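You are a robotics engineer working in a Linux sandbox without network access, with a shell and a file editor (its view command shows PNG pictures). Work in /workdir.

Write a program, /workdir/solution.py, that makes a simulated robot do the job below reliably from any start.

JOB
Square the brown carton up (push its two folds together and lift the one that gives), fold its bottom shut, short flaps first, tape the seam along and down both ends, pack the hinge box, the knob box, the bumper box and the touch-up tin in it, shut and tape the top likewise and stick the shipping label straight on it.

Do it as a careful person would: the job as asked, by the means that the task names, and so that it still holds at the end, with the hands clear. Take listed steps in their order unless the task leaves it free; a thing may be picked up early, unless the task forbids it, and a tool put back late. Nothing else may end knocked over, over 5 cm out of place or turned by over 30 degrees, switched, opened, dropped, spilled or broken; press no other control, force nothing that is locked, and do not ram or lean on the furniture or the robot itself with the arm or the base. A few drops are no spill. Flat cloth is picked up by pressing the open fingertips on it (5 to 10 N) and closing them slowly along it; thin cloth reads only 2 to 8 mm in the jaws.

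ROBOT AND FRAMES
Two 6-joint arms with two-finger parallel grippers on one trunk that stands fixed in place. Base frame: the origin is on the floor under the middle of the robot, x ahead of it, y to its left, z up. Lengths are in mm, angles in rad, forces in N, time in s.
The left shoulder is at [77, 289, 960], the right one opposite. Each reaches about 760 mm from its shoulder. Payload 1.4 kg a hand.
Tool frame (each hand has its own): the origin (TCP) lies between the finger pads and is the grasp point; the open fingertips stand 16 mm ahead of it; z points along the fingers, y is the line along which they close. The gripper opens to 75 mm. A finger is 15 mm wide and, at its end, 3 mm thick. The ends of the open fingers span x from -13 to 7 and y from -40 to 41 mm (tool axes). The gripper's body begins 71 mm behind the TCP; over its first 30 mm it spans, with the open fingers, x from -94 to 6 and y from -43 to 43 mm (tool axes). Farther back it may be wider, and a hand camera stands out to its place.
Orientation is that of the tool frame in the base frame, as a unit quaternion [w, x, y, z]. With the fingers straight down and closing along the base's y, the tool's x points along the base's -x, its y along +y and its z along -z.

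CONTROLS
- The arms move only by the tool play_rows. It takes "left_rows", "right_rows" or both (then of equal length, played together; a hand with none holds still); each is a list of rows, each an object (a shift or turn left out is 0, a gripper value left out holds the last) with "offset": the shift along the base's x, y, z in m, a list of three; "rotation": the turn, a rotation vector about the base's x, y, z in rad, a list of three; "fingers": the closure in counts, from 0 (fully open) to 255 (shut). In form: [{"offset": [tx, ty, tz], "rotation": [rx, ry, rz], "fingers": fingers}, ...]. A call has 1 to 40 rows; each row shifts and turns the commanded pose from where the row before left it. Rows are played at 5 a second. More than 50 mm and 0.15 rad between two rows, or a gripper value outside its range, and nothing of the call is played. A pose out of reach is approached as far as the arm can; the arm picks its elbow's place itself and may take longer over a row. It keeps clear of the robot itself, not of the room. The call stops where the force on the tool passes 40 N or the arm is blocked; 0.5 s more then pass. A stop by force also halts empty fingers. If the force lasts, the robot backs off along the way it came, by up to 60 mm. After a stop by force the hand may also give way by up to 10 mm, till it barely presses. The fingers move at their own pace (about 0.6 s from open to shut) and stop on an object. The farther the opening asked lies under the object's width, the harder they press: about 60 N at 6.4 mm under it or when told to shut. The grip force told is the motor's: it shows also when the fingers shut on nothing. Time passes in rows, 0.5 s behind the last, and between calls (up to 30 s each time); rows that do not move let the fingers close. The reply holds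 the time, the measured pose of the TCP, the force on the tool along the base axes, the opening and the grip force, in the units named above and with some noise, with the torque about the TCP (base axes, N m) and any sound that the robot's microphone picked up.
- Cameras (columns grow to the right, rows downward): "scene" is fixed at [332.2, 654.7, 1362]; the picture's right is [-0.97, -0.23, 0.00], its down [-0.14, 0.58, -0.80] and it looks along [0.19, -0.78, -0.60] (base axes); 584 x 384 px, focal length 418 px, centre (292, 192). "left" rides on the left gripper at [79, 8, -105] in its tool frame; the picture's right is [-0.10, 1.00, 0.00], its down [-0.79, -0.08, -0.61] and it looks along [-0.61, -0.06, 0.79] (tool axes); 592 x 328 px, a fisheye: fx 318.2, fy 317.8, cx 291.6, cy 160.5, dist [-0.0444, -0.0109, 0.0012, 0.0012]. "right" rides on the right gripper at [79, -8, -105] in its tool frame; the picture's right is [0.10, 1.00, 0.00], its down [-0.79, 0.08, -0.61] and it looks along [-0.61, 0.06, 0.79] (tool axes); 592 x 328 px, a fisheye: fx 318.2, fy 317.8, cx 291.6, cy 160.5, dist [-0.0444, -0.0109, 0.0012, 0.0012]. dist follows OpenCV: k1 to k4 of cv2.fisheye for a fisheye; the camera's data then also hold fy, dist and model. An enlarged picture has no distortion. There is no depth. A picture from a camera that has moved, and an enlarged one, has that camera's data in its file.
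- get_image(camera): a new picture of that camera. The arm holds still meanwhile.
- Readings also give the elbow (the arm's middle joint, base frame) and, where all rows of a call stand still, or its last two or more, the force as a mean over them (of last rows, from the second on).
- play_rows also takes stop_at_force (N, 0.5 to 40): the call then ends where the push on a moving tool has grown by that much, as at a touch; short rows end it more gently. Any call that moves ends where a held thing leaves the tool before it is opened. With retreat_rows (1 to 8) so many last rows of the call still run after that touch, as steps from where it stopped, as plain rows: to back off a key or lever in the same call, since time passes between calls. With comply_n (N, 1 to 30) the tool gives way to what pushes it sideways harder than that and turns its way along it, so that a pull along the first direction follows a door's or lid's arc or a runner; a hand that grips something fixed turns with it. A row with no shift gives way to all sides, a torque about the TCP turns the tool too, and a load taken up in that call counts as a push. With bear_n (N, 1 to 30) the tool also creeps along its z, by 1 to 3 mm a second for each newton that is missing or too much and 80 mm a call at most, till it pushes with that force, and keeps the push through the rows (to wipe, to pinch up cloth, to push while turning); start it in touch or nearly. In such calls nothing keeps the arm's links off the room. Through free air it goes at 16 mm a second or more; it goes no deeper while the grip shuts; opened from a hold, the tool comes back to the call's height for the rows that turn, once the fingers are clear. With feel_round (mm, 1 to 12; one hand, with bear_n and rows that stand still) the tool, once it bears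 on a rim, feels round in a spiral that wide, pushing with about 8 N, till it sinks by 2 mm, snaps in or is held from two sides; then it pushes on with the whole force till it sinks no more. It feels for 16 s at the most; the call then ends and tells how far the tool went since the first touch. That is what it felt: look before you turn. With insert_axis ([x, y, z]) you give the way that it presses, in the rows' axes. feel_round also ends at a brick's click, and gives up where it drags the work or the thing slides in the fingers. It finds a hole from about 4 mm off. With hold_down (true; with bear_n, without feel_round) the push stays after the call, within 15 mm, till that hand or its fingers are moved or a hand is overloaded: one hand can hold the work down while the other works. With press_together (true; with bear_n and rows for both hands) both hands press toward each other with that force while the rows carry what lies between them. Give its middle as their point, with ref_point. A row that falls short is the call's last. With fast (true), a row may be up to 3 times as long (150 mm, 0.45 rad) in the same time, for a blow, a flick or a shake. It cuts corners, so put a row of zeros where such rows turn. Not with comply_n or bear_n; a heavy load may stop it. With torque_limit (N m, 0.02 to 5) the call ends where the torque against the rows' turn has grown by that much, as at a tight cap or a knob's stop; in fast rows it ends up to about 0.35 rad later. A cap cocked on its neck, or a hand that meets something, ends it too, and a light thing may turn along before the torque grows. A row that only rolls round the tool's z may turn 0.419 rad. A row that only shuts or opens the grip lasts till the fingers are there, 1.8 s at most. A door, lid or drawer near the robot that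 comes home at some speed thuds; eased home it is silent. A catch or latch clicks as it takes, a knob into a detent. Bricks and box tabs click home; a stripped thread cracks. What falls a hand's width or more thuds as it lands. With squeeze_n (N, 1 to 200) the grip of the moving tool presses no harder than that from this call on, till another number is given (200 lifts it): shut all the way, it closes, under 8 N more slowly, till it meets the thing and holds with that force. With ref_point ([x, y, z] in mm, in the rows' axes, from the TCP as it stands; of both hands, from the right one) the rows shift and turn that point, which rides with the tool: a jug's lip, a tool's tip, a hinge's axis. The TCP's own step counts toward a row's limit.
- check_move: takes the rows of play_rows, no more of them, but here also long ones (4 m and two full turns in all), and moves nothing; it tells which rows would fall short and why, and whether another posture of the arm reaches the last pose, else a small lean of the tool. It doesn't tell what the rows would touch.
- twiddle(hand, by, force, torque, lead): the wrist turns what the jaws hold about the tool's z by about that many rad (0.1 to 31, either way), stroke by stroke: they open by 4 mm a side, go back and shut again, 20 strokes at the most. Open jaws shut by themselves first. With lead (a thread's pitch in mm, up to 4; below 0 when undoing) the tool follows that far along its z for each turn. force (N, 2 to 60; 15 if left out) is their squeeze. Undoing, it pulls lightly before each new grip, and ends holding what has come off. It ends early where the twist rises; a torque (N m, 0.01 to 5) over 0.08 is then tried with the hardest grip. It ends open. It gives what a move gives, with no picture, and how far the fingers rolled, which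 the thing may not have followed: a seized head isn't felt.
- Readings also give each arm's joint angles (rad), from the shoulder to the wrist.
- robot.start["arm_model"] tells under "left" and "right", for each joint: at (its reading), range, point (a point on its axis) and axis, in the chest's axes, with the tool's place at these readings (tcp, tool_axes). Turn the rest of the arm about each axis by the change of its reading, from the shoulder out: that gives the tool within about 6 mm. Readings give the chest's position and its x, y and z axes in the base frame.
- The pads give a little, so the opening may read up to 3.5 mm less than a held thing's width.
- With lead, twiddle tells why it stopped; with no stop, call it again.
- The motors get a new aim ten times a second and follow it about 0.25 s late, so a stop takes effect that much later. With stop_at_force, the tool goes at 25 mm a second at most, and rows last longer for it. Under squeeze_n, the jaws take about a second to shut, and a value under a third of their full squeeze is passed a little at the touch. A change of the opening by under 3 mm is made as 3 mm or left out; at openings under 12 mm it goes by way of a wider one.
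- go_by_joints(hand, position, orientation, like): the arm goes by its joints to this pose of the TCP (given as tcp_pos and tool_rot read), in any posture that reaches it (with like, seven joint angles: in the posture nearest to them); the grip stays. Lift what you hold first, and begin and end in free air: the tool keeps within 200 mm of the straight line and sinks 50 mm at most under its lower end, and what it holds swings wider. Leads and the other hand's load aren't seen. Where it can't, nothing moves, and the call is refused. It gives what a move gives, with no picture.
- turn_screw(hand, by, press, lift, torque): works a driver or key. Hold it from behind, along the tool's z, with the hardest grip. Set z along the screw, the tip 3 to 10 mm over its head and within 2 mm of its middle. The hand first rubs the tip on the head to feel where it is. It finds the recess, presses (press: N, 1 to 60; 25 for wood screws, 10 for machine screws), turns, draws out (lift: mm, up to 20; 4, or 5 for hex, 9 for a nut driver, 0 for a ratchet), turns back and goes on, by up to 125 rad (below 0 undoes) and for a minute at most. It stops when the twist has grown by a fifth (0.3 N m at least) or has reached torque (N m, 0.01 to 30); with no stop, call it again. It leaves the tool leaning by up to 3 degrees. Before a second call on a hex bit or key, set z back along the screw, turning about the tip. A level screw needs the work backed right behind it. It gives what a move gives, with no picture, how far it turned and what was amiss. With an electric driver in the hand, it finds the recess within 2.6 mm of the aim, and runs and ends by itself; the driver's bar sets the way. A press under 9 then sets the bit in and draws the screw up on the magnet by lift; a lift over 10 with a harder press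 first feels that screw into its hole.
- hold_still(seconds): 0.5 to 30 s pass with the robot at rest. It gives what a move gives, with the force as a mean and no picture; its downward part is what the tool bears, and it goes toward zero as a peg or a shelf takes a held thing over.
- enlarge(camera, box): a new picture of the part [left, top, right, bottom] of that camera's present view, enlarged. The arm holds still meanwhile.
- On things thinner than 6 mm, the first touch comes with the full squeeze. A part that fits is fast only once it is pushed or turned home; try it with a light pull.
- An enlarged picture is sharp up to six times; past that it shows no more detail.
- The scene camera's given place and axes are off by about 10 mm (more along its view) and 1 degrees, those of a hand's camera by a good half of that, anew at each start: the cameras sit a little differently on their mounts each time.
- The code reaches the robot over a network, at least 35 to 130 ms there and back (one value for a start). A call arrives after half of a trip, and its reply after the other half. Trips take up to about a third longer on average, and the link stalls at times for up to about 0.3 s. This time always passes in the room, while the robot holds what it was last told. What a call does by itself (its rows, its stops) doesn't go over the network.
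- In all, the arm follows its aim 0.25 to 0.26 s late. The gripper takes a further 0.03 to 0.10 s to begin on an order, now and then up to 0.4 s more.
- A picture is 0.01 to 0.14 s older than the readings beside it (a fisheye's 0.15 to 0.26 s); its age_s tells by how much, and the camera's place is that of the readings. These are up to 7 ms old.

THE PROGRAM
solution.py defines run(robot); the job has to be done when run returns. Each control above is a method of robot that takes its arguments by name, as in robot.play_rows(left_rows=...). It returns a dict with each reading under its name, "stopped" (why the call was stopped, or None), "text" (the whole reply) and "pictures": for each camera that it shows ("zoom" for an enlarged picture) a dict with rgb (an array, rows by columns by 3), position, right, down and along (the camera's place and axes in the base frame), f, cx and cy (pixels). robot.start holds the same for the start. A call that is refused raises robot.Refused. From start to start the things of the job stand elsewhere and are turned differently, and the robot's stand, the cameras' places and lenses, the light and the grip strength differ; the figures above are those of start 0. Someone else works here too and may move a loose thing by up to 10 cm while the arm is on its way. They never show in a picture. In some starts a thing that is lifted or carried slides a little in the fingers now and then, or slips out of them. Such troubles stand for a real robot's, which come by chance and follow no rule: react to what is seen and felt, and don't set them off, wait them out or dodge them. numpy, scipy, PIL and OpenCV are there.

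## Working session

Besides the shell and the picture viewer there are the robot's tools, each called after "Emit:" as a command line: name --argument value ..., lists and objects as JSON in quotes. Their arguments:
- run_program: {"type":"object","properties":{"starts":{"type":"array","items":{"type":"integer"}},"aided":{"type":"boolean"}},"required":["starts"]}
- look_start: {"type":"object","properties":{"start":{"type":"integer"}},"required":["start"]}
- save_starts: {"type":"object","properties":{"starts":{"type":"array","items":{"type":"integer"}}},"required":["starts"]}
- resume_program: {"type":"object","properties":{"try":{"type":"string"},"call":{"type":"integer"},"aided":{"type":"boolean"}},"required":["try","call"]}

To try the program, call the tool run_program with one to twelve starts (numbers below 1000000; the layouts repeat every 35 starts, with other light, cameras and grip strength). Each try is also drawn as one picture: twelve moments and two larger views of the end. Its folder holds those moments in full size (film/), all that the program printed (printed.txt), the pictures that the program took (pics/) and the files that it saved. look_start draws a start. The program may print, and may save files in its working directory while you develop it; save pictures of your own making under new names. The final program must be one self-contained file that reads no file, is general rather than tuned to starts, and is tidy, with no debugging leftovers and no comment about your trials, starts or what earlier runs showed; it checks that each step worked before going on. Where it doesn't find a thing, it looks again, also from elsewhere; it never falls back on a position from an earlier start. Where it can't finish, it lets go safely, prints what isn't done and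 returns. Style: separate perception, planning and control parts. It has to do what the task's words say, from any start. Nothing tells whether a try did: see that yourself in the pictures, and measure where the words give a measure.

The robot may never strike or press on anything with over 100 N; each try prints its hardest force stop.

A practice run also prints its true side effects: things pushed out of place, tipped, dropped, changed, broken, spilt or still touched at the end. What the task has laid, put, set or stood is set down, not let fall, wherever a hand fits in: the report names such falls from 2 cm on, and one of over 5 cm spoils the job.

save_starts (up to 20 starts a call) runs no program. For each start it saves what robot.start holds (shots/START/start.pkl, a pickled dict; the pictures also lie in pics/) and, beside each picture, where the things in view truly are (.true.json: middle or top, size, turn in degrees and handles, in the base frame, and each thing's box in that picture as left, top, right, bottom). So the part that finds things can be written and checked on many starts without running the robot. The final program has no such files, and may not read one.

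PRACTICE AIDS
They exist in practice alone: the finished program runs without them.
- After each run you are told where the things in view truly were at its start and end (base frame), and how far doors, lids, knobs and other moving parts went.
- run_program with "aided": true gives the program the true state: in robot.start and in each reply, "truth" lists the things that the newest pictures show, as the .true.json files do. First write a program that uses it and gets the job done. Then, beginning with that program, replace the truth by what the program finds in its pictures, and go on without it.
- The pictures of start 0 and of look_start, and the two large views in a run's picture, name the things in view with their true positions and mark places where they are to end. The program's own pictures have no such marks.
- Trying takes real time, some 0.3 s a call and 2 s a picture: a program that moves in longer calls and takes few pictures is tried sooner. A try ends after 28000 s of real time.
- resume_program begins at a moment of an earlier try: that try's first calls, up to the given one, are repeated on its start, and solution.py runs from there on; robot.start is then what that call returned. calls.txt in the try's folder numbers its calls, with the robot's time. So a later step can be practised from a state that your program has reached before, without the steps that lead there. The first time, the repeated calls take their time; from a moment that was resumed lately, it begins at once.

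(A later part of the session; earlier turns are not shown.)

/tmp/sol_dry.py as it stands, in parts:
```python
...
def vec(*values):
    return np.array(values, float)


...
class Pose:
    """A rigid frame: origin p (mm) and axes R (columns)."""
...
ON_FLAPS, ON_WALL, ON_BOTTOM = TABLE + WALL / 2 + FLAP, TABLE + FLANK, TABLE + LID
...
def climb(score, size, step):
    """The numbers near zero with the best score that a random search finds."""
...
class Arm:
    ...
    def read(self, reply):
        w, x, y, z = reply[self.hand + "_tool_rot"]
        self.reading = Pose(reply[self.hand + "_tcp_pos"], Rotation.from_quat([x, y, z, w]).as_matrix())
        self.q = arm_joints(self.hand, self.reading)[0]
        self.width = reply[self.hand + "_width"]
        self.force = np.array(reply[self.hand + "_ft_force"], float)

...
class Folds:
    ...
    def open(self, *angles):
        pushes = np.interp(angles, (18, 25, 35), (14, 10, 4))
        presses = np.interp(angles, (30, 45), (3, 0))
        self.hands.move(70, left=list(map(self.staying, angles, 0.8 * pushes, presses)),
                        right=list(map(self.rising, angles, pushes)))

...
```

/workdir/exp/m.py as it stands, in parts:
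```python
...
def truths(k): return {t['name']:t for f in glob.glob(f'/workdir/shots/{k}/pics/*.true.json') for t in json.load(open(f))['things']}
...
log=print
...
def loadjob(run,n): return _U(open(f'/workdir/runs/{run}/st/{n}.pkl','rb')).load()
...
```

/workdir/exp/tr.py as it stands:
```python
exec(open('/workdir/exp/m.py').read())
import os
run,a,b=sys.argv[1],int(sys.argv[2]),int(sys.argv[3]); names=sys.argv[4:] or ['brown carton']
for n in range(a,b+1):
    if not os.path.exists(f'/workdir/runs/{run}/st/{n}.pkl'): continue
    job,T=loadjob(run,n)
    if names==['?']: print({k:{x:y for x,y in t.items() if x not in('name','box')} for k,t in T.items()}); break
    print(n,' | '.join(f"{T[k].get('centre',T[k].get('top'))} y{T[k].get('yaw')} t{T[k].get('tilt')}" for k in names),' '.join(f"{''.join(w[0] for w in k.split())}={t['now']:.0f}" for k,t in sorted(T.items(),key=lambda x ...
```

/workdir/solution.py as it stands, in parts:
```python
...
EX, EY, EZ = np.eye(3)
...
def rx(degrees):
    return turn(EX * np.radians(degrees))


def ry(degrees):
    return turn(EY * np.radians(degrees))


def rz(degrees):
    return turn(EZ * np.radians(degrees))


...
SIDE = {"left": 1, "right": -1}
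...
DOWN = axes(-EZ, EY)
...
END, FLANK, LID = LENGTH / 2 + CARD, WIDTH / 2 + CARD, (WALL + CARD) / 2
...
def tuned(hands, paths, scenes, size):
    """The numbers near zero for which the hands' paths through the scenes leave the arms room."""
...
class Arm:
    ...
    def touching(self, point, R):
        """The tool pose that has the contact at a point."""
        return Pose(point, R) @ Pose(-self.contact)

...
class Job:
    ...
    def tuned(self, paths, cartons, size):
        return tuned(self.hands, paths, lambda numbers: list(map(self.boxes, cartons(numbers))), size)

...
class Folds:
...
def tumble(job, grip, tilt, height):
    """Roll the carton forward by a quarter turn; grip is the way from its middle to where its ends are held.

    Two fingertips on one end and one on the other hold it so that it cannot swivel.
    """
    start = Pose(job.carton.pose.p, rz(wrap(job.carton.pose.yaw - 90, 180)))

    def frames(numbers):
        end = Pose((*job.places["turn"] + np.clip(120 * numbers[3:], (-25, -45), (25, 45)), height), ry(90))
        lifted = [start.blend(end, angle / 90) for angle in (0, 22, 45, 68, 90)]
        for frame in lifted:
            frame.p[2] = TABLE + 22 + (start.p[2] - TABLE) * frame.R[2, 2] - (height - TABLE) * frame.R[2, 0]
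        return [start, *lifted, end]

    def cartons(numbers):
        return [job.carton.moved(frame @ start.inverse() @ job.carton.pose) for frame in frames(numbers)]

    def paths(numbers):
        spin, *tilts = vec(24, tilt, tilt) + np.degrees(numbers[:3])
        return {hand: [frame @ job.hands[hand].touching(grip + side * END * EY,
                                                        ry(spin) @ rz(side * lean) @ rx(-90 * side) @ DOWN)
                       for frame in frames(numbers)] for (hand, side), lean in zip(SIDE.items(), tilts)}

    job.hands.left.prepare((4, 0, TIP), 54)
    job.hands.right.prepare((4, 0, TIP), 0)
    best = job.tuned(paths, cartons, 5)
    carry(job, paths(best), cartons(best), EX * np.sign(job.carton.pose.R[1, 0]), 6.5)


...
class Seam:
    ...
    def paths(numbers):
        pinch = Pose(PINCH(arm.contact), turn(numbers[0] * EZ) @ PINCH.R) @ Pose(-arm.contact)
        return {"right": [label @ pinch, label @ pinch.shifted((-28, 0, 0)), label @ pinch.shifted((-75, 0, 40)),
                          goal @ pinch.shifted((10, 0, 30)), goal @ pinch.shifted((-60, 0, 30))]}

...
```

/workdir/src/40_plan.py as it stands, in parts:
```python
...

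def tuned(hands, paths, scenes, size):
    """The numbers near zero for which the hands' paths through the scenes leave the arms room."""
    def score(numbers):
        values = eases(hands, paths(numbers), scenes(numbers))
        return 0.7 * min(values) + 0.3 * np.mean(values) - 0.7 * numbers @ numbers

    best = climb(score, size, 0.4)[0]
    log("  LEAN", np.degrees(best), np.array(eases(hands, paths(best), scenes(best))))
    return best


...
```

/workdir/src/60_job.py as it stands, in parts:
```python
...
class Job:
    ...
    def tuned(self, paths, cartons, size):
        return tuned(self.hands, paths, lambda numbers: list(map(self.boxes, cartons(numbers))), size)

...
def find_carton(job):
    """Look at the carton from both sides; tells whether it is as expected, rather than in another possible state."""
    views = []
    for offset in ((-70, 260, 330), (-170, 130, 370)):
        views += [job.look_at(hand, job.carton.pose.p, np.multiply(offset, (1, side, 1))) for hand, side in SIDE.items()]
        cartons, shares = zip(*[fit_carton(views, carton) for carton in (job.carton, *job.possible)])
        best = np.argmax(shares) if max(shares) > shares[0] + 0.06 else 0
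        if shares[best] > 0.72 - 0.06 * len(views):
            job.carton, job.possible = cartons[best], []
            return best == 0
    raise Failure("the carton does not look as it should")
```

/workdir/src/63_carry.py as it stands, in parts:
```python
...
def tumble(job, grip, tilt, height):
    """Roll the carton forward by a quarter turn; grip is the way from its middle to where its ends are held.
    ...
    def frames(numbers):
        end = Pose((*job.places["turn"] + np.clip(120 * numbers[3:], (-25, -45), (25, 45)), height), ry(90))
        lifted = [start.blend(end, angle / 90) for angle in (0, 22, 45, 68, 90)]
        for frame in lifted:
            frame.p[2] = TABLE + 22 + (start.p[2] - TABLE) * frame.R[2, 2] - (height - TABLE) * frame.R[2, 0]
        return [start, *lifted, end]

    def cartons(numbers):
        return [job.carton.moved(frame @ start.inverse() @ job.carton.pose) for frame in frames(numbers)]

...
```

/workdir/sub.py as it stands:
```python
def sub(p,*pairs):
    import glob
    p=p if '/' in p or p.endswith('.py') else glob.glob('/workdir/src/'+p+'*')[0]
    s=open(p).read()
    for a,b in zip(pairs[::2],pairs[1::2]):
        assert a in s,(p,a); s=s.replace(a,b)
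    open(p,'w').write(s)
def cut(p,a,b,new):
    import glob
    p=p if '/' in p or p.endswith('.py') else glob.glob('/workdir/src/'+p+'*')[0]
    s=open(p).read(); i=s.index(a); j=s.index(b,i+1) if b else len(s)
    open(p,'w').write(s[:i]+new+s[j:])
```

```bash
cd /workdir; cat > /tmp/ed.py <<'E'
from sub import *
sub('60','''"""Look at the carton from both sides; tells whether it is as expected, rather than in another possible state."""''','''"""Look from both sides where the carton is, and whether in the expected or another possible state; gives the views."""''',
'            return best == 0\n','            return views\n')
E
PYTHONPATH=. python3 /tmp/ed.py; cat src/75_goods.py; W=140 ./lg 074_start91 122 186 'FAIL|APP|GOT|MOVE|LOC|^#1(3[0-2]|5[89]|60|8[3-6]) '; python3 exp/tr.py 074_start91 126 126 'hinge box'
```

```text
GOOD_WEIGHT = 1.0


def take_good(job, name, grip, hold):
    """Grip a good and lift it a little."""
    hands, arm = job.hands, job.hands.right
    size, back = GOODS[name], Pose(-52 * EZ)
    arm.prepare((0, 0, TIP), min(75, size[1] + 20))
    pose = approach(job, "right", name, grip @ back)
    hands.move(70, right=pose @ grip @ Pose(-28 * EZ))
    hands.settle("right", within=2)
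    hands.move(50, right=pose @ grip)
    hands.settle("right")
    if arm.pose.gap(arm.aim.pose)[0] < 8:
        hands.grip(35, right=0)
    if abs(arm.width - size[1] + 1.5) > 4:
        hands.grip(right=arm.opening)
        hands.move(80, right=[arm.pose, arm.pose @ back])
        search(job, "right", name)
        raise Failure(f"the {name} was missed")
    job.borrowed["right"] = name, job.things.pop(name), hold
    arm.hold(hold.inverse(), box_spheres(size), GOOD_WEIGHT)
    hands.move(80, right=(pose @ grip).shifted(30 * EZ))


def leave_good(job, name, tool, spare):
    """Set the held good down from just above its place and open the fingers by some mm."""
    hands, arm = job.hands, job.hands.right
    for height, leeway in ((30, 12), (52, 14), (52, 20)):
        hands.move(80, right=tool.shifted(height * EZ))
        hands.settle("right", within=2)
        hands.move(35, right=[tool, Aim(tool, -(GOOD_WEIGHT + 0.5) * EZ)])
        if arm.pose.p[2] - tool.p[2] < leeway:
            break
    else:
        raise Failure(f"something is in the way of the {name}")
    arm.opening = GOODS[name][1] + spare
    hands.grip(right=arm.opening)
    arm.release()
    arm.aim = Aim(tool)


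def lay_good(job, name, spot, hold):
    """Set the held good down on the table and leave it."""
    job.travel("right", (spot @ hold).shifted(30 * EZ))
    leave_good(job, name, spot @ hold, 16)
    job.things[name] = spot
    job.hands.move(90, right=spot @ hold @ Pose(-52 * EZ))


def relocate_good(job, name, grip, hold, spot):
    take_good(job, name, grip, hold)
    lay_good(job, name, spot, hold)
    job.things[name] = refine([job.look("right")], LOOKS[name], spot)[0] or search(job, "right", name)


def drag_good(job, name, opening, touch, goal):
    """Draw a good over the table with the fingertips pressed on its top."""
    hands = job.hands
    hands.right.prepare(PAD, opening)
    pose = approach(job, "right", name, (touch @ Pose(-25 * EZ)).shifted(18 * EZ))
    hands.move(60, right=(pose @ touch).shifted(10 * EZ))
    hands.settle("right", within=2.5)
    hands.move(45, rest=1, right=[pose @ touch] + drawn([pose.blend(goal, share) @ touch for share in (0, 0.2, 0.6, 1)], 4, 2.4))
    hands.move(60, right=[(goal @ touch).shifted(15 * EZ), (goal @ touch @ Pose(-25 * EZ)).shifted(22 * EZ)])
    job.things[name] = goal
    search(job, "right", name)


def gather_goods(job, names=GOODS):
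    """Bring the goods out of the carton's way and within easy reach."""
    job.rest("left")
    for _ in range(14):
        move = next(useful_moves(job, names), None)
        if move is None:
            return
        name, kind, plan = move
        log("  MOVE", name, kind, job.things[name].p, round(job.things[name].yaw), plan[2].p, round(plan[2].yaw))
        (relocate_good if kind == "relocation" else drag_good)(job, name, *plan)
        log("  GOT", job.things[name].p, round(job.things[name].yaw))
    raise Failure("the goods do not stay where they are put")


def clear_table(job):
    """Move those goods that stand where the carton is to go."""
    gather_goods(job, [name for name in GOODS if GoodsPlanner(job, name).gap(job.things[name], job.reserved) <= 0])


def inside(job, across, height, along=0):
    """The right tool's pose in or above the open carton; it leans so that the wrist passes the flaps."""
    carton = job.carton.pose
    point = np.r_[carton((along, across, 0))[:2], height]
    high = turn(cross(unit((point - SHOULDER) * (1, 1, 0)), EZ) * np.interp(height, (850, 980), (0, 0.27)))
    low = np.interp(height, (768, 782), (1, 0)) * np.degrees((40 - across) / (HAND + TIP))
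    return at_tip(point, high @ carton.R @ rx(-low) @ rz(180) @ DOWN)


def stow_good(job, name, across, support, nudge):
    """Set a good down in the carton, and push it on toward a long wall."""
    hands, size, planner = job.hands, GOODS[name], GoodsPlanner(job, name)
    grips = next(planner.grips(planner.pose, planner.now), None)
    if grips is None:
        raise Failure(f"there is no room to grip the {name}")
    take_good(job, name, *grips)
    seat, rim = support + size[2] - BITE, ON_BOTTOM + WALL / 2 + FLAP
    entry = np.clip(across, -15, 15)
    job.travel("right", inside(job, entry, rim + 22 + size[2] - BITE))
    hands.move(110, right=[inside(job, entry, height) for height in (910, 860)])
    hands.settle("right", within=2)
    leave_good(job, name, inside(job, across, seat), 7)
    job.packed.append(name)
    above = seat + BITE + 12
    hands.move(70, right=inside(job, across, above))
    if nudge:
        side, low = np.sign(nudge), max(seat, 763)
        behind = across - side * (size[1] / 2 + 15)
        hands.move(70, right=[Aim(inside(job, behind, above), fingers=0)] * 2 + [inside(job, behind, low)])
        hands.settle("right", within=2.5)
        hands.move(40, rest=1, right=inside(job, nudge - side * (size[1] / 2 + 4.5), low))
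        hands.move(70, right=inside(job, 12 * side, low + 15))
    hands.move(140, right=[inside(job, 0, height) for height in (850, 910, rim + 30)])


def pack_good(job, name, across, support, nudge=0):
    """Put a good into the carton, at a distance from its middle line and on a support at some height."""
    if name in job.things and (np.abs(job.carton.pose.inverse()(job.things[name].p)[:2]) < (END, FLANK)).all():
        del job.things[name]
        job.packed.append(name)
    if name not in job.packed:
        turn_to(job, "pack", PACK_YAW, 1.5)
        job.reserved = job.carton.panels
        gather_goods(job, [name])
        stow_good(job, name, across, support, nudge)
    if not shows_inside(job.look_at("right", job.carton.pose.p, (0, -20, 330)), LOOKS[name], job.carton):
        raise Failure(f"the {name} is not to be seen in the carton")


#130 t214.3 r aim [593.7 10. 769.] err [-1.7 1.8 -2.] [0.2 0.3 -0.] P [0.1 0. -0.2] w 71.8 g 25
#131 t216.6 r aim [561.8 4.3 808.7] err [-2.6 0.7 -2.5] [-0. 0.2 0.1] P [0.2 0.2 -0.5] w 71.8 g 16
#132 t220.0 r aim [570.6 34.3 819.9] err [4.7 0.3 3.5] [0.3 -0.4 0.1] P [0.4 0.6 -1.2] w 74.5 g 22
 LOC [602. 12. 0.] 0.86 0.87
FAIL the hinge box was missed 5 ['clear_table', 'gather_goods', 'relocate_good', 'take_good']
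 MOVE hinge box relocation [596.8 11.1 762.5] 2 [420. -268. 762.5] 0
 APP hinge box (([-2.8, -1.7, 0.]), (-0.2)) 0.91
#158 t265.0 r aim [594. 9.4 769.] err [-1. 1.6 -2.4] [-0.4 -0.1 0.1] P [-0.7 -0.3 1.1] w 72.5 g 20
#159 t267.2 r aim [562.6 3.7 808.2] err [-3.6 -0.2 -2.2] [-0.3 0.1 -0.2] P [0. -0. 0.1] w 72.5 g 18
#160 t270.9 r aim [580.8 28.7 824.8] err [0.7 -0.3 -0.7] [-0.1 0.1 -0.] P [0.2 0.4 -0.6] w 72.5 g 26
 LOC [602. 8. 0.] 0.9 0.87
FAIL the hinge box was missed 5 ['clear_table', 'gather_goods', 'relocate_good', 'take_good']
 MOVE hinge box relocation [597. 9.8 762.5] 2 [420. -268. 762.5] 0
 APP hinge box (([-2.7, -1.5, 0.]), (-0.6)) 0.9
#183 t311.5 r aim [594.3 8.2 769.] err [-0.8 -1.3 -1.5] [-0. 0.3 0.1] P [0.1 -0. 0.4] w 72.5 g 22
#184 t312.5 r aim [594.3 8.2 769.] err [0.1 -0.5 -0.1] [0. 0.1 0.1] P [0.2 0. 0.2] w 72.5 g 36
#185 t314.5 r aim [594.3 8.2 769.] err [4. 1.1 5.5] [-0. -0.7 0.3] P [0.4 0.3 -0.6] w 53.0 g 29
#186 t316.5 r aim [594.3 8.2 799.] err [-6. -7.9 -14.9] [-1.8 2.1 0.1] P [4.1 2.5 -7.] w 53.0 g 13
126 [595.0, 6.0, 762.0] y2.0 t0 
```

```bash
cd /workdir; W=140 ./lg 074_start91 126 129 '^#'; W=140 ./lg 074_start91 154 157 '^#'; W=140 ./lg 074_start91 186 192 '^#'; cat src/78_label.py; cat src/45_plangoods.py
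```

```text
#126 t209.1 r aim [593.7 10. 769.] err [0.8 0.2 2.5] [0.1 -0.2 0.1] P [0.1 0.3 -0.4] w 72.2 g 17
#127 t210.1 r aim [593.7 10. 769.] err [0.7 0.4 2.5] [0.1 -0.1 0.1] P [0.5 0.5 -1.] w 72.2 g 19
#128 t211.1 r aim [593.7 10. 769.] err [-0.7 0.4 -1.2] [0.1 0.2 -0.2] P [0.2 0.2 -0.4] w 72.2 g 26
#129 t212.9 r aim [593.7 10. 769.] err [-1.3 1.9 -1.4] [0.2 0.2 -0.] P [0.1 0.1 -0.3] w 54.6 g 25
#154 t259.8 r aim [594. 9.4 769.] err [1.7 0.9 4.2] [0.3 -0.2 0.2] P [-0.5 -0.1 0.7] w 74.5 g 21
#155 t260.8 r aim [594. 9.4 769.] err [0.3 0.5 1.8] [0.5 0.2 -0.1] P [-0.3 -0.1 0.4] w 74.5 g 23
#156 t261.8 r aim [594. 9.4 769.] err [-0.4 -0.9 -2.1] [-0.3 0.2 -0.1] P [-0.5 -0.1 0.8] w 74.5 g 21
#157 t263.6 r aim [594. 9.4 769.] err [-1. 1.9 -2.1] [-0.4 -0.1 0.1] P [-0.6 -0.3 1.] w 54.6 g 21
#186 t316.5 r aim [594.3 8.2 799.] err [-6. -7.9 -14.9] [-1.8 2.1 0.1] P [4.1 2.5 -7.] w 53.0 g 13
#187 t320.4 r aim [420. -268. 799.] err [-12.4 -0.1 -10.1] [-0.2 2.9 -0.] P [0.2 -0.1 2.5] w 52.6 g 9
#188 t321.6 r aim [420. -268. 799.] err [-12.2 -0.1 -10.1] [-0.2 2.9 -0.] P [0.1 -0.1 2.5] w 52.6 g 9
#190 t323.7 r aim [420. -268. 799.] err [-9.3 -0.5 -8.4] [-0.2 2. 0.2] P [1.3 -0.1 0.8] w 52.6 g 41
#191 t325.1 r aim [420. -268. 799.] err [-2.3 0.7 -3.1] [-0.1 0.6 0.2] P [2.1 -0.3 -4.9] w 52.6 g 13
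#192 t326.5 r aim [420. -268. 799.] err [2. -0.5 0.3] [-0. -0.1 0.3] P [1.5 -0.2 -4.1] w 52.6 g 10
PINCH = Pose((-50, 0, 0), ry(22) @ rx(90) @ ry(-90) @ DOWN) @ Pose((0, 0, -8))
LABEL_PLACE = Pose((0, -42, LID + CARD))


def take_label(job):
    """Pinch the label's free end and draw it off its feeder."""
    hands, arm = job.hands, job.hands.right
    label, goal = search(job, "right", "label"), job.carton.pose @ LABEL_PLACE
    arm.prepare((0, 0, 8), 30)

    def paths(numbers):
        pinch = Pose(PINCH(arm.contact), turn(numbers[0] * EZ) @ PINCH.R) @ Pose(-arm.contact)
        return {"right": [label @ pinch, label @ pinch.shifted((-28, 0, 0)), label @ pinch.shifted((-75, 0, 40)),
                          goal @ pinch.shifted((10, 0, 30)), goal @ pinch.shifted((-60, 0, 30))]}

    pinch = label.inverse() @ paths(job.tuned(paths, lambda numbers: [job.carton] * 5, 1))["right"][0]
    approach(job, "right", "label", pinch.shifted((-50, 0, 45)))
    hands.move(80, right=label @ pinch.shifted((-28, 0, 0)))
    hands.settle("right")
    for back in (0, 6, 12):
        tool = label @ pinch.shifted(-back * EX)
        hands.move(50, right=tool)
        hands.settle("right")
        hands.grip(right=0)
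        log("  PINCH", arm.width)
        if arm.width < 2:
            break
        hands.grip(right=arm.opening)
    else:
        raise Failure("the fingers catch the label's feeder")
    hands.move(30, rest=2, right=tool.shifted(label.R @ (-28, 0, 5)))
    hands.move(40, right=tool.shifted(label.R @ (-80, 0, 45)))
    hands.move(80, right=tool.shifted(label.R @ (-80, 0, 150)))
    if refine([job.look("right")], LOOKS["label"], label)[0]:
        raise Failure("the label is still on its feeder")
    arm.hold(pinch.inverse(), np.array([(-10, 0, -35, 55)]), 0)
    job.borrowed["right"] = "label", label, pinch


def lay_label(job):
    """Lay the held label along the shut top, hanging end first, and press it on."""
    hands, pinch, goal = job.hands, job.borrowed["right"][2], job.carton.pose @ LABEL_PLACE
    hands.right.contact = vec(0, 0, 8)
    hands.left.prepare((3, 0, TIP), 0)

    def held(along, up):
        return goal @ pinch.shifted((along, 0, up - CARD))

    def finger(along, up=0, press=0):
        return Aim(goal @ hands.left.touching((along, 0, up - CARD), rz(-70) @ ry(-30) @ DOWN), -press * EZ)

    job.close_in(right=held(26, 130))
    hands.settle("right")
    hands.move(40, rest=2, right=[held(26, 62), held(11, 40), held(2, 16), held(0, 9)])
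    hands.right.release()
    job.labelled = True
    job.travel("left", finger(30, 30).pose)
    hands.move(40, rest=2, left=[finger(30), finger(30, press=8)])
    hands.grip(right=10)
    hands.move(40, right=held(-33, 16))
    hands.move(right=held(-73, 60))
    job.rest("right")
    for last, along in ((30, -5), (-5, -42)):
        hands.move(50, rest=2, left=[finger(last), finger(last, 14), finger(along, 14), finger(along), finger(along, press=8)])
    hands.move(60, left=[finger(-42), finger(-42, 40)])


def stick_label(job):
    job.rest("left")
    if not job.labelled and not job.hands.right.held:
        take_label(job)
    if not job.labelled:
        lay_label(job)
    goal = job.carton.pose @ LABEL_PLACE
    views = [job.look_at("left", goal.p, (-60, 60, 300))]
    label = refine(views, LOOKS["label"], goal)[0]
    carton = fit_carton(views, job.carton)[0]
    log("  LABEL", label and ((carton.pose.inverse() @ label).p, label.yaw - carton.pose.yaw))
    if label is None or abs(wrap(label.yaw - carton.pose.yaw, 90)) > 10:
        raise Failure("the label does not lie straight on the carton")


# ----------------------------------------------------------------------------
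# Planning: grips and places for the goods
# ----------------------------------------------------------------------------

BITE = 16.0
FINGER_ROOM, PAD = (14, 36, 0), vec(5, 0, TIP)
SHOULDER = vec(60, -300, 0)


def reach_of(pose):
    """Distance (mm) and heading (degrees) of a place from the right shoulder."""
    x, y, _ = pose.p - SHOULDER
    return np.hypot(x, y), np.degrees(np.arctan2(y, x))


class GoodsPlanner:
    """Finds how the right hand can move one of the goods among the other things."""

    def __init__(self, job, name):
        self.job, self.arm = job, copy.copy(job.hands.right)
        self.pose, self.size = job.things[name], GOODS[name]
        self.round = self.size[0] == self.size[1]
        self.opening = min(75, self.size[1] + 20)
        self.others = job.surroundings(name)
        self.now = self.others + job.carton.panels
        self.later = self.others + Carton(standing(*job.places["pack"], PACK_YAW, ON_BOTTOM)).panels
        self.left = job.hands.left.spheres

    def fits(self, tool, obstacles, opening):
        self.arm.prepare((0, 0, 40), opening)
        return all(ease(self.arm, tool.shifted(shift), self.left, obstacles) > 0.4
                   for shift in (0, 30 * EZ, -50 * tool.R[:, 2]))

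    def grips(self, pose, obstacles, leans=((0, 0),)):
        """The tool's poses in the good's frame that fit at a place, for some pitches and rolls."""
        for (pitch, roll), turned in itertools.product(leans, range(0, 360, 30 if self.round else 180)):
            grip = at_tip(EZ * (self.size[2] / 2 - BITE), rz(turned) @ rx(roll) @ ry(pitch) @ DOWN)
            if self.fits(pose @ grip, obstacles, self.opening):
                yield grip, at_tip(grip((0, 0, TIP)), rz(turned) @ ry(pitch) @ DOWN)

    def gap(self, pose, boxes, spare=(0, 0, 0)):
        return box_gaps(placed(pose, box_spheres(np.add(self.size, spare))), boxes).min()

    def ready(self, pose):
        """Whether the good is out of the way there, and can be taken from straight above when it is packed."""
        return self.gap(pose, self.job.reserved) > 0 and any(self.grips(pose, self.later))

    def spots(self):
        """Free places on the table, the most out of the way first."""
        places = itertools.product(np.arange(self.job.edge + 42, 600, 16), np.arange(-620, -120, 16))
        kept = self.job.reserved + [(pose, np.add(size, FINGER_ROOM)) for pose, size in self.others if size[0] < 100]
        for x, y in sorted(places, key=lambda place: place[1] + 0.6 * place[0]):
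            middle = np.array([(x, y, self.pose.p[2], 28)])
            if box_gaps(middle, self.now + self.job.reserved)[0] > 0:
                for yaw in range(0, 360, 30):
                    spot = standing(x, y, yaw, self.pose.p[2])
                    if self.gap(spot, kept) > 4 and self.gap(spot, self.now, FINGER_ROOM) > 4:
                        yield spot

    def has_room(self):
        return any(map(self.ready, self.spots()))

    def relocations(self):
        """Each a grip, the way in which it comes to hold the good, and a place where the good is ready."""
        leans = sorted(itertools.product(range(-48, 49, 12), (0, -9, 9)), key=lambda lean: abs(lean[0]) + 3 * abs(lean[1]))
        grips = list(itertools.islice(self.grips(self.pose, self.now, leans), 2))
        for spot in self.spots() if grips else ():
            for grip, hold in grips:
                if self.fits(spot @ hold, self.now, self.opening) and self.ready(spot):
                    yield grip, hold, spot

    def inset(self, point):
        """How far within the good's outline a point of its own frame lies, seen from above."""
        return (np.divide(self.size[:2], 2) - (np.hypot(*point[:2]) if self.round else np.abs(point[:2]))).min()

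    def touches(self):
        """Openings and poses of the tool, in the good's frame, with which the fingertips can press on its top."""
        heading = reach_of(self.pose)[1] - self.pose.yaw
        corner = -np.sign(rz(heading)[:2, 0]) * (np.divide(self.size[:2], 2) - 10)
        points = sorted((corner * shares for shares in itertools.product((0, 0.35, 0.7, 1), repeat=2)), key=np.linalg.norm)
        styles = [(32, 0, points[0])] + [(0, roll, point) for point in points[1:] for roll in (60, -60, 90, -90, 30, -30)]
        for (opening, roll, point), lean, swing in itertools.product(styles, (20, 35, 44), (0, -20, 20)):
            touch = Pose((*point, self.size[2] / 2), rz(heading + swing) @ ry(-lean) @ rz(roll) @ DOWN) @ Pose(-PAD)
            if self.inset(point) > 9 and self.fits(self.pose @ touch, self.now, opening):
                yield opening, touch

    def awkwardness(self, pose):
        """How hard the good is to get at in a place, in mm of reach."""
        distance, heading = reach_of(pose)
        askew = 0 if self.round else abs(wrap(pose.yaw - heading, 180))
        return max(distance + askew, 480) + 60 * (not any(self.grips(pose, self.now))) + 20 * (not self.ready(pose))

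    def drags(self):
        """Each an opening, the tool's pose on the good's top and a place that is better to reach."""
        least, touches = min(5, self.gap(self.pose, self.now) - 2), list(self.touches())
        goals = [Pose(self.pose.p + rz(heading)[:, 0] * length, rz(twist) @ self.pose.R) for length, twist, heading
                 in itertools.product((35, 60, 90, 130), (0, -25, 25, -50, 50), range(90, 300, 15))]
        goals = [goal for goal in goals
                 if all(self.gap(self.pose.blend(goal, share), self.now) > least for share in (1, 0.8, 0.6, 0.4, 0.2))]
        for goal in sorted(goals, key=self.awkwardness):
            if self.awkwardness(goal) > self.awkwardness(self.pose) - 15:
                return
            if self.gap(goal, self.job.reserved) < min(0, self.gap(self.pose, self.job.reserved)) and not self.has_room:
                continue
            tilt = 0.5 * self.size[2] * unit(self.pose.inverse()(goal.p))
            for opening, touch in touches:
                steady = self.inset(0.8 * touch(PAD) + tilt) > 2 and (opening or self.pose.gap(goal)[1] < 0.1)
                if steady and self.fits(goal @ touch, self.now, opening):
                    yield opening, touch, goal


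def making_room(job, name):
    """Relocations of other goods that leave a place for one that has none."""
    for other in (other for other in reversed(GOODS) if other != name and other in job.things):
        by_place = itertools.groupby(GoodsPlanner(job, other).relocations(), lambda plan: tuple(plan[2].p))
        for _, plans in itertools.islice(by_place, 8):
            plan, trial = next(plans), copy.copy(job)
            trial.things = {**job.things, other: plan[2]}
            if GoodsPlanner(trial, name).has_room:
                yield other, "relocation", plan


def useful_moves(job, names):
    """Moves that help to make some goods ready, the best first: each a good's name, the kind of move and its plan."""
    planners = {name: GoodsPlanner(job, name) for name in sorted(names, key=lambda name: reach_of(job.things[name]))}
    waiting = {name: planner for name, planner in planners.items() if not planner.ready(planner.pose)}
    for name, planner in waiting.items():
        yield from ((name, "relocation", plan) for plan in planner.relocations())
    for name, planner in waiting.items():
        yield from () if planner.has_room else making_room(job, name)
    for name, planner in waiting.items():
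        yield from ((name, "drag", plan) for plan in planner.drags())
```

```bash
cd /workdir; cat > /tmp/ed.py <<'E'
from sub import *
sub('75','if abs(arm.width - size[1] + 1.5) > 4:','if abs(arm.width - size[1]) > 6:')
E
PYTHONPATH=. python3 /tmp/ed.py; cat release; cat exp/drystub.py; cat dryall; cat > /tmp/f.py <<'E'
exec(open('/workdir/exp/m.py').read())
def carry(*a): pass
np.set_printoptions(precision=1)
job,T=loadjob('074_start99',213); tumble(job,vec(0,0,25),24,ON_FLAPS)
for run in ('074_start99','074_start96'):
    n=[int(l.split('at call ')[1].split()[0]) for l in open(f'runs/{run}/log.txt') if l.startswith('== 12 ')][0]
    job,T=loadjob(run,n); tumble(job,vec(-22,0,25),30,ON_BOTTOM)
E
python3 /tmp/f.py
```

```text
#!/usr/bin/env python3
"""Build the final, self-contained solution.py from src."""
import glob,re,py_compile
s=''.join(open(f).read() for f in sorted(glob.glob('/workdir/src/[0-8]*.py')))
s=re.sub(r'(?m)^ +(log|probe)\(.*\n','',s).rstrip()+'\n'
open('/workdir/solution.py','w').write(s); py_compile.compile('/workdir/solution.py',doraise=True)
print(len(s.splitlines()),'lines; longest',max(map(len,s.splitlines())))
G['bare_share']=lambda v,c:0
G['shows_inside']=lambda *a:True
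G['refine']=lambda views,look,pose:(None if look is LOOKS['label'] and S['job'].hands.right.aim.pose.p[2]>pose.p[2]+120 and not S['job'].labelled else pose,1)
Hands.listen=lambda s:'rip'
G['roll_shift']=lambda a,b:0
#!/bin/bash
cd /workdir; { cat src/[0-8]*.py; echo "RESUME=None"; cat exp/dev.py exp/all.py; } > /tmp/sol_dry.py
echo ${@:-$(seq 0 34)} | SOL=/tmp/sol_dry.py xargs -n1 -P${P:-2} nice sh -c './dry.py $0 2>&1 | tail -3 | grep -E "done|Failure|Error" | tr "\n" " " | sed "s/$/\n/"' > /tmp/dryall.txt
  LEAN [ 7.4 -0.7 12.2 -4.3  0.5] [1.  1.  1.  1.  1.  1.  1.  0.5 1.  1.  1.  1.  0.5 0.8]
  LEAN [-0.8 -2.9  5.8 -5.6 17.7] [0.7 1.  1.  1.  1.  1.  1.  0.4 0.9 1.  1.  1.  1.  0.4]
  LEAN [ 3.3  6.2  4.6 -1.8 11.2] [0.6 0.8 1.  1.  1.  1.  0.5 0.5 1.  1.  1.  1.  1.  0.5]
```

```bash
cd /workdir; echo "G['tape_share']=lambda a,b:1" >> exp/drystub.py; time ./dryall 29 6; cut -c1-300 /tmp/dryall.txt; ./release; awk 'length>120{print FNR": "length}' solution.py | tr '\n' ' '; python3 -m pyflakes solution.py 2>&1 | head; grep -n -E '\blog\(|probe|traceback|open\(' solution.py; cat src/00_base.py | head -40
```

```text
29 done 23 rows 3888 calls 449 cpu 58 2 clear_tab: BODY -0.63 | 13 roll_over: HITr label -5 | 17 pack_good: BODY -0.49 
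6 done 23 rows 4084 calls 476 cpu 70  
2362 lines; longest 129
445: 121 498: 123 499: 121 545: 125 640: 127 645: 121 685: 127 742: 122 747: 129 813: 121 831: 121 1000: 123 1015: 123 1016: 122 1102: 121 1254: 121 1569: 123 1572: 121 1695: 124 1806: 122 1818: 125 1849: 121 2035: 123 2054: 128 2148: 129 2282: 127 
python3.13: No module named pyflakes
440:# A tint is log(red / green) and log(green / blue), taken against the table's grey, and so is the light.
460:        tint, green = -np.diff(np.log(self.colour), axis=2), self.colour[..., 1]
669:        steps = np.gradient(from_above(view, np.where(view.depth < 0.2, np.log(view.light), np.nan), TABLE))
788:    probe = copy.copy(views[0])
789:    probe.pose = camera_mount(probe.camera)
791:    for column, row in probe.project(FINGER_CORNERS).astype(int):
1646:    def open(self, *angles):
1669:        folds.open(*angles)
1688:        folds.open(start)
1690:        folds.open(*np.maximum(angles, start))
"""Erect, tape, pack, close and label a carton with two soft arms."""
import contextlib
import copy
import functools
import itertools

import cv2
import numpy as np
from scipy import ndimage
from scipy.spatial.distance import cdist
from scipy.spatial.transform import Rotation, Slerp

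# ----------------------------------------------------------------------------
# Geometry
# ----------------------------------------------------------------------------

EX, EY, EZ = np.eye(3)
RANDOM = np.random.default_rng(0)


class Failure(Exception):
    """A step did not work and could not be put right."""


def vec(*values):
    return np.array(values, float)


def unit(v):
    v = np.asarray(v, float)
    return v / np.linalg.norm(v)


def cross(a, b):
    return a[..., [1, 2, 0]] * b[..., [2, 0, 1]] - a[..., [2, 0, 1]] * b[..., [1, 2, 0]]


def turn(rotvec):
    return cv2.Rodrigues(np.array(rotvec, float))[0]

real	1m11.445s
user	2m8.241s
sys	0m0.214s
```

```bash
cd /workdir; cat > /tmp/ed.py <<'E'
from sub import *
sub('63','''    def paths(numbers):
        spin, *tilts = np.minimum(vec(24, tilt, tilt) + np.degrees(numbers[:3]), (60, 36, 36))
        return {hand: [frame @ job.hands[hand].touching(grip + side * END * EY,
                                                        ry(spin) @ rz(side * lean) @ rx(-90 * side) @ DOWN)
                       for frame in frames(numbers)] for (hand, side), lean in zip(SIDE.items(), tilts)}
''','''    def paths(numbers, run_up=0):
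        spin, tilts = 24 + np.degrees(numbers[0]), np.minimum(tilt + np.degrees(numbers[1:3]), min(tilt + 13, 41))
        return {hand: [frame @ job.hands[hand].touching(grip + side * (END + gap) * EY,
                                                        ry(spin) @ rz(side * lean) @ rx(-90 * side) @ DOWN)
                       for frame, gap in zip(frames(numbers), (run_up, 0, 0, 0, 0, 0, run_up))]
                for (hand, side), lean in zip(SIDE.items(), tilts)}
''','best = job.tuned(paths, cartons, 5)','best = job.tuned(functools.partial(paths, run_up=25), cartons, 5)')
E
PYTHONPATH=. python3 /tmp/ed.py; python3 /tmp/f.py; ./dryall 29 26; cut -c1-300 /tmp/dryall.txt; ./release; cat > exp/names.py <<'E'
import ast,builtins,symtable,collections,re
src=open('/workdir/solution.py').read(); top=symtable.symtable(src,'s','exec')
defined={s.get_name() for s in top.get_symbols() if s.is_assigned() or s.is_imported() or s.is_namespace()}
def walk(t):
    for s in t.get_symbols():
        if s.is_global() and s.is_referenced() and s.get_name() not in defined and not hasattr(builtins,s.get_name()): print('undefined',s.get_name(),t.get_name())
        if t.get_type()=='function' and s.is_local() and not s.is_referenced() and s.get_name()!='_' and not any(s.get_name() in c.get_identifiers() for c in t.get_children()): print('unused local',s.get_name(),t.get_name())
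    for c in t.get_children(): walk(c)
walk(top)
tree=ast.parse(src); n=collections.Counter(re.findall(r'\w+',src))
print('unused',[d for d in defined|{f.name for f in ast.walk(tree) if isinstance(f,ast.FunctionDef)} if n[d]<2])
E
python3 exp/names.py
```

```text
  LEAN [ 6.  -1.6 13.2 -5.7  1.1] [1.  1.  1.  1.  1.  1.  0.8 0.6 1.  1.  1.  1.  0.7 0.6]
  LEAN [ -3.1   4.9   5.9 -11.3  21.5] [0.5 0.5 1.  1.  1.  1.  1.  0.5 0.6 1.  1.  1.  1.  0.4]
  LEAN [ 2.7  8.8 10.2 -5.2 14.8] [0.8 0.7 1.  1.  1.  1.  0.7 0.6 0.8 1.  1.  1.  1.  0.7]
29 done 23 rows 3925 calls 450 cpu 57 2 clear_tab: BODY -0.63 | 13 roll_over: EASE 0.12 TIGHTr -0.04 HITr label -6 | 17 pack_good: BODY -0.49 
26 done 23 rows 3965 calls 445 cpu 56 13 roll_over: TIGHTl -0.01 
2363 lines; longest 129
unused local pose at
unused local pose bulk
unused local size box_spheres
unused local angles folded
unused local pixels __init__
unused local width ride
unused local side ride
unused local self coloured
unused local .0 genexpr
unused local spacing outline
unused local .0 genexpr
unused local look match
unused local spread fit_carton
unused local .0 genexpr
unused local colours genexpr
unused local points evenness
unused local .0 genexpr
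unused local .0 genexpr
unused local sheet guess_flat_carton
unused local y guess_flat_carton
unused local solids calibrate
unused local builds residuals
unused local numbers lambda
unused local .0 genexpr
unused local .0 genexpr
unused local .0 genexpr
unused local .0 genexpr
unused local .0 genexpr
unused local .0 genexpr
unused local .0 genexpr
unused local .0 genexpr
unused local .0 genexpr
unused local size flat_route
unused local press drawn
unused local drag drawn
unused local rest move
unused local index move
unused local before move
unused local .0 genexpr
unused local slack rows_to
unused local first send
unused local .0 genexpr
unused local within settle
unused local fingers travel
unused local .0 genexpr
unused local shift merit
unused local .0 genexpr
unused local without surroundings
unused local .0 genexpr
unused local share approach
unused local offset find_carton
unused local across slide_flat_carton
unused local side slide_flat_carton
unused local .0 genexpr
unused local axis carry
unused local force carry
unused local off carry
unused local run_up paths
unused local spin paths
unused local side paths
unused local lean paths
unused local end shift_carton
unused local grip shift_carton
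unused local index fold_pair
unused local side fold_short_flaps
unused local numbers lambda
unused local .0 genexpr
unused ['__call__', '__matmul__', '__getitem__']
```

```bash
cd /workdir; sed -n '/^BULK/,/^def box_spheres/p' src/20_things.py | head -30; cat dry.py | head -80
```

```text
BULK = {name: [(Pose(), size)] for name, size in GOODS.items()}
BULK["label"] = [(Pose((26, 0, -FEEDER[2] / 2)), FEEDER), (Pose(), LABEL)]
BULK["tape gun"] = [(Pose((-88, -17, 0)), (130, 24, 30)), (Pose(ROLL), (104, 104, 58)),
                    (Pose((115, -32, 0), rz(-35)), (84, 44, 58))]


def bulk(name, pose):
    return [(pose @ part, size) for part, size in BULK[name]]


def gun_spheres():
    """The tape gun's bulk in its own frame, whose x runs from the handle to the head."""
    roll = [(32 + 28 * cosd(angle), 7 + 28 * sind(angle), 0, 32) for angle in range(0, 360, 60)]
    head = [(100, -25, 0, 30), (*ROLLER[:2], 16, 14), (*ROLLER[:2], -16, 14)]
    return np.vstack([spheres_along((-145, -16, 0), (-35, -16, 0), 18, 5), roll, head])


def box_spheres(size):
#!/usr/bin/env python3
"""Kinematic dry run of solution.py against a fake robot: dry.py [layout]"""
import os,sys,pickle,runpy,re,glob,shutil,json,time
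os.environ['OMP_NUM_THREADS']=os.environ['OPENBLAS_NUM_THREADS']='1'
import numpy as np
from scipy.spatial.transform import Rotation as Ro
K=int(sys.argv[1]) if sys.argv[1:] else 8; D=f'/tmp/dry{K}'
shutil.rmtree(D,ignore_errors=True); os.makedirs(D); os.chdir(D)
G=runpy.run_path(os.environ.get('SOL','/workdir/solution.py')); G=G['run'].__globals__; S=G['_S']; globals().update({k:v for k,v in G.items() if not k.startswith('__')})
def truths(k): return {t['name']:t for f in glob.glob(f'/workdir/shots/{k}/pics/*.true.json') for t in json.load(open(f))['things']}
def flat_truth(T):
    t=T.get('brown carton inside') 
    if t: return np.r_[vec(*t['top'][:2])+45*vec(-sind(t['yaw']),cosd(t['yaw'])),t['yaw']]
    t=T['brown carton left wall']; yaw=np.degrees(np.arctan2(-t['axis'][1],-t['axis'][0]))-90
    return np.r_[vec(*t['centre'][:2])+35*vec(cosd(yaw),sind(yaw)),yaw]
OFF={'orange':(0,0),'green':(50,58),'red':(110,0),'yellow':(170,58)}
BLK={2:(320,-508),8:(320,-558),12:(270,-508),15:(320,-558),20:(320,-508),26:(270,-608),29:(270,-608),34:(320,-558)}
GUN={4:(466,502,5),8:(444,402,5),12:(394,452,5),14:(544,352,5),17:(567,451,12),20:(468,454,12),22:(609,521,7),24:(510,574,6),26:(378,322,1),28:(688,427,5),29:(386,358,3),30:(398,342,5)}
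def survey(job):
    k=K; T=truths(k); b=[np.array(T[c+' profile block']['centre'][:2])-o for c,o in OFF.items() if c+' profile block' in T]; b=b[0] if b else vec(*BLK[k])
    for h in SIDE: a=job.hands[h]; a.q=vec(*REST[h]); a.reading=arm_chain(h,a.q)[0]; a.restart()
    job.edge=b[0]-95; job.left_edge=b[1]+1075; l=T['shipping label']; job.things['label']=Pose(l['centre'],rz(l['yaw']+90))
    foot=standing(*{**pickle.load(open('/workdir/exp/leaf.pkl','rb')),26:(590,104,2),29:(642,-16,0),22:(822,216,-2),17:(766,192,-2)}[k],TABLE)
    job.fixed=[(foot @ Pose(R=ry(LEAFLET_LEAN)) @ Pose(np.multiply(LEAFLET, (0.5, 0, 0.5))), LEAFLET),(Pose((b[0]+110,b[1]+58,740)),(210,26,90)),(Pose((b[0]+130,b[1]-187,740)),(360,400,90))]
    for n in GOODS: job.things[n]=Pose(T[n]['centre'],rz(T[n]['yaw']))
    job.carton=lying_carton(*flat_truth(T)); job.things['tape gun']=standing(*GUN.get(k,(b[0]+134,b[1]+960,5)),769)
    job.places,job.reserved=work_places(job.edge,job.things['tape gun'].p,foot.p)
G['STEPS'][0]=(survey,)
G['refine']=lambda views,look,pose:(pose,1); G['fit_carton']=lambda views,c:(c,1)
def search(job,hand,name): job.look_at(hand,job.things[name].p,(200-job.things[name].p[0]/2,0,310)); return job.things[name]
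G['search']=search
exec(open('/workdir/exp/drystub.py').read())
class Fake:
    class Refused(Exception): pass
    def __init__(s):
        s.start=pickle.load(open(f'/workdir/shots/{K}/start.pkl','rb')); s.start['text']=''; s.start['stopped']=None; s.rows=0
    def __getattr__(s,k):
        def f(**kw):
            r=dict(s.start); s.rows+=max(len(kw.get('left_rows',[])),len(kw.get('right_rows',[])))
            for h,a in S['job'].hands.arms.items():
                q=a.build.joints(a.aim.pose)[0]; p=arm_chain(h,q-a.build.twist(weight_torques(h,q)))[0]
                r[h+'_tcp_pos']=p.p; r[h+'_tool_rot']=np.roll(Ro.from_matrix(p.R).as_quat(),1); r[h+'_width']=a.width if a.aim.fingers is None else a.aim.fingers
                if kw.get('squeeze_n')==35 and h=='right' or a.load[1]: r[h+'_width']=a.opening-21.5 if h=='right' else 21
                if h=="right" and a.opening==30 and a.width<1 and a.aim.fingers is None: r[h+"_width"]=0
                if kw.get('squeeze_n')==200 and h=='left' and a.aim.fingers==0 and a.opening==65: r[h+'_width']=21
            return r
        return f
G['DRY']=True; bad={}
def note(kind,v):
    k=(S['job'].step+1,STEPS[S['job'].step][0].__name__[:9]); d=bad.setdefault(k,{}); d[kind]=min(round(float(v),2 if abs(v)<3 else None),d.get(kind,99))
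def j(self,pose):
    q,m=self.build.joints(pose)
    if m<0.04: note('TIGHT'+self.hand[0],m); log('TIGHT',self.hand,round(m,2),q*100,pose.p)
    return q
Arm.joints_for=j
cf=Arm.command_for
def c(self,aim,*a):
    r=cf(self,aim,*a); job=S['job']; H=job.hands; c.n+=1
    if c.n%3: return r
    sp={h:placed(a.build.seat,arm_spheres(h,a.build.joints(a.aim.pose)[0],a.width if a.aim.fingers is None else a.aim.fingers,a.held)) for h,a in H.arms.items()}
    g=arm_gap(*sp.values())
    if g<8: note('GAP',g)
    if body_gap(r)<0: note('BODY',body_gap(r))
    s=sp[self.hand]; s=s[np.linalg.norm(s[:,:3]-aim.pose.p,axis=1)>30]
    for n,b in [('leaflet',job.fixed[:1]),('clutter',job.fixed[1:])]+[(n,bulk(n,p)) for n,p in job.things.items()]:
        g=box_gaps(s,b).min()
        if g<(-6 if aim.pose.gap(b[0][0])[0]<70 else 1): note('HIT'+self.hand[0]+' '+n[:5],g)
    return r
c.n=0; Arm.command_for=c
_t=G['tuned']
def t(hands,paths,scenes,size):
    p=_t(hands,paths,scenes,size); e=min(eases(hands,paths(p),scenes(p)))
    if e<0.25 and not(-0.07<e<0 and 'fold' in STEPS[S['job'].step][0].__name__): note('EASE',e)
    return p
G['tuned']=t
f=Fake(); G['run'](f)
print(*[l.strip()[:110] for l in open('log.txt') if l.startswith('FAIL')][:3],K,'done',S['job'].step,'rows',f.rows,'calls',S['robot'].n,'cpu %.0f'%time.process_time(),' | '.join(f"{k[0]} {k[1]}: "+' '.join(f'{a} {b}' for a,b in d.items()) for k,d in bad.items()))
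```

```bash
cd /workdir; sed -n '/^== 11/,/^== 13/p' /tmp/dry29/log.txt | grep -E 'LEAN|==|r aim' | sed 's/  */ /g' | cut -c1-130; python3 - <<'E'
exec(open('/workdir/exp/m.py').read())
for k in range(35):
    l=truths(k)['shipping label']
    if l['centre'][1]>-345: print(k,l['centre'],end=' | ')
E
```

```text
== 11 turn_to ['turn', 90] at call 211 t0.0 cpu 26 real 26
 LEAN [ -1.3 3.1 4.2 -12.7 0.9] [1 1 1 1 1 1 1 1 1 1 1 1 1 1]
#213 t0.0 r aim [ 412. -153.7 876.7] err [0.2 1. 0.5] [-0.1 -0.2 0.1] P [-0.6 -0.9 -0.1] w 0 g 9
#214 t0.0 r aim [ 412. -135.7 876.7] err [ 0.6 -1. 0.9] [ 0. -0.2 -0. ] P [ 0.1 0.6 -0.5] w 0 g 10
#216 t0.0 r aim [ 412. -125.7 876.7] err [ 2.7 -3.8 0.5] [-0.1 -0.2 -0.7] P [ 0.4 8.5 -0.6] w 0 g 25
#217 t0.0 r aim [ 387. -123.8 850.7] err [ 1. -3.6 -0.5] [-0.2 -0.1 -0.4] P [-0.2 8.6 -0.7] w 0 g 19
#218 t0.0 r aim [ 387. -153.8 828.7] err [-0.6 1.2 0.5] [ 0. -0. 0.1] P [-0.1 -0.3 -0.2] w 0 g 9
#220 t0.0 r aim [369.6 -81.5 967. ] err [ 0.3 0.6 -0.4] [-0.1 -0.1 0.2] P [-0.3 -0.4 0.2] w 75 g 8
== 12 roll_over [(0, 0, 0), 35, 828.7] at call 220 t0.0 cpu 27 real 26
 LEAN [ -3.1 -3.6 8. -12.9 -21.3] [1. 0.8 1. 1. 1. 1. 1. 0.2 0.3 1. 1. 1. 0.3 0.1]
#222 t0.0 r aim [ 365. -151.8 853.7] err [ 0.6 -0.9 0.6] [ 0. -0.1 -0.1] P [ 0.2 0.7 -0.4] w 0 g 7
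#223 t0.0 r aim [ 365. -133.8 853.7] err [ 0.6 -0.8 1.1] [ 0. -0.3 0. ] P [-0.6 0.8 -3.1] w 0 g 16
#225 t0.0 r aim [ 365. -123.8 853.7] err [ 2.7 -3. 1. ] [-0.1 -0.4 -0.6] P [-0.5 8.7 -4.6] w 0 g 29
#226 t0.0 r aim [ 412. -170.3 836.5] err [ 0.6 -2.4 0. ] [-0.1 -0.1 -0.3] P [-0.2 7.8 -0.6] w 0 g 12
#227 t0.0 r aim [ 412. -200.3 814.5] err [-0.3 1.3 0.5] [ 0. -0. 0.1] P [-0.2 -0.2 -0.2] w 0 g 10
#230 t0.0 r aim [ 359.8 -162.4 901.7] err [ 1. -1.5 0.4] [-0.1 -0.1 -0.1] P [ 0.3 0.3 -1.1] w 75 g 7
== 13 roll_over [(-22, 0, 25), 30, 792.55] at call 230 t0.0 cpu 30 real 30
0 [665.0, -260.0, 815.0] | 1 [644.0, -140.0, 815.0] | 2 [632.0, -204.0, 815.0] | 3 [603.0, -248.0, 815.0] | 4 [664.0, -146.0, 815.0] | 5 [665.0, -210.0, 815.0] | 6 [715.0, -210.0, 815.0] | 7 [531.0, -333.0, 815.0] | 8 [615.0, -260.0, 815.0] | 9 [693.0, -214.0, 815.0] | 10 [676.0, -267.0, 815.0] | 11 [615.0, -210.0, 815.0] | 12 [565.0, -210.0, 815.0] | 13 [624.0, -183.0, 815.0] | 14 [715.0, -310.0, 815.0] | 15 [613.0, -241.0, 815.0] | 16 [615.0, -210.0, 815.0] | 17 [665.0, -210.0, 815.0] | 18 [769.0, -168.0, 815.0] | 19 [613.0, -248.0, 815.0] | 20 [641.0, -207.0, 815.0] | 21 [709.0, -84.0, 815.0] | 22 [660.0, -196.0, 815.0] | 23 [615.0, -260.0, 815.0] | 24 [756.0, -130.0, 815.0] | 25 [600.0, -188.0, 815.0] | 27 [667.0, -198.0, 815.0] | 28 [775.0, -266.0, 815.0] | 29 [521.0, -299.0, 815.0] | 31 [715.0, -171.0, 815.0] | 32 [726.0, -201.0, 815.0] | 33 [664.0, -202.0, 815.0] | 34 [615.0, -260.0, 815.0] | 
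```

```bash
cd /workdir; cat > /tmp/ed.py <<'E'
from sub import *
sub('40','''def tuned(hands, paths, scenes, size):''','''def tuned(hands, paths, scenes, size, searches=1):''',
'''    best = climb(score, size, 0.4)[0]
''','''    best, most = climb(score, size, 0.4)
    for _ in range(searches - 1 if most < 0.6 else 0):
        best, most = max((best, most), climb(score, size, 0.3), key=lambda found: found[1])
''')
sub('60','''list(map(self.boxes, cartons(numbers))), size)''','''list(map(self.boxes, cartons(numbers))), size, 3)''')
sub('63','''        end = Pose((*job.places["turn"] + np.clip(120 * numbers[3:], (-25, -45), (25, 45)), height), ry(90))
''','''        shift = np.clip(120 * numbers[3:], (-10 if height == ON_WALL else -25, -45), (25, 45))
        end = Pose((*job.places["turn"] + shift, height), ry(90))
''')
E
PYTHONPATH=. python3 /tmp/ed.py; ./dryall 29 7 6 9; cut -c1-300 /tmp/dryall.txt; ./release; python3 exp/names.py | grep -v 'unused local'
```

```text
TypeError: t() takes 4 positional arguments but 5 were given 7 done 6 rows 464 calls 77 cpu 2  
TypeError: t() takes 4 positional arguments but 5 were given 29 done 6 rows 622 calls 96 cpu 3 2 clear_tab: BODY -0.63 
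TypeError: t() takes 4 positional arguments but 5 were given 6 done 6 rows 565 calls 102 cpu 3  
TypeError: t() takes 4 positional arguments but 5 were given 9 done 6 rows 598 calls 118 cpu 3  
2366 lines; longest 129
unused ['__call__', '__getitem__', '__matmul__']
```

```bash
cd /workdir; sed -i 's/^def t(hands,paths,scenes,size):/def t(hands,paths,scenes,*size):/; s/p=_t(hands,paths,scenes,size)/p=_t(hands,paths,scenes,*size)/' dry.py; ./dryall 29 7; cut -c1-300 /tmp/dryall.txt; ./release
```

```text
29 done 23 rows 3906 calls 450 cpu 64 2 clear_tab: BODY -0.63 | 17 pack_good: BODY -0.49 
7 done 23 rows 3959 calls 439 cpu 65  
2366 lines; longest 129
```

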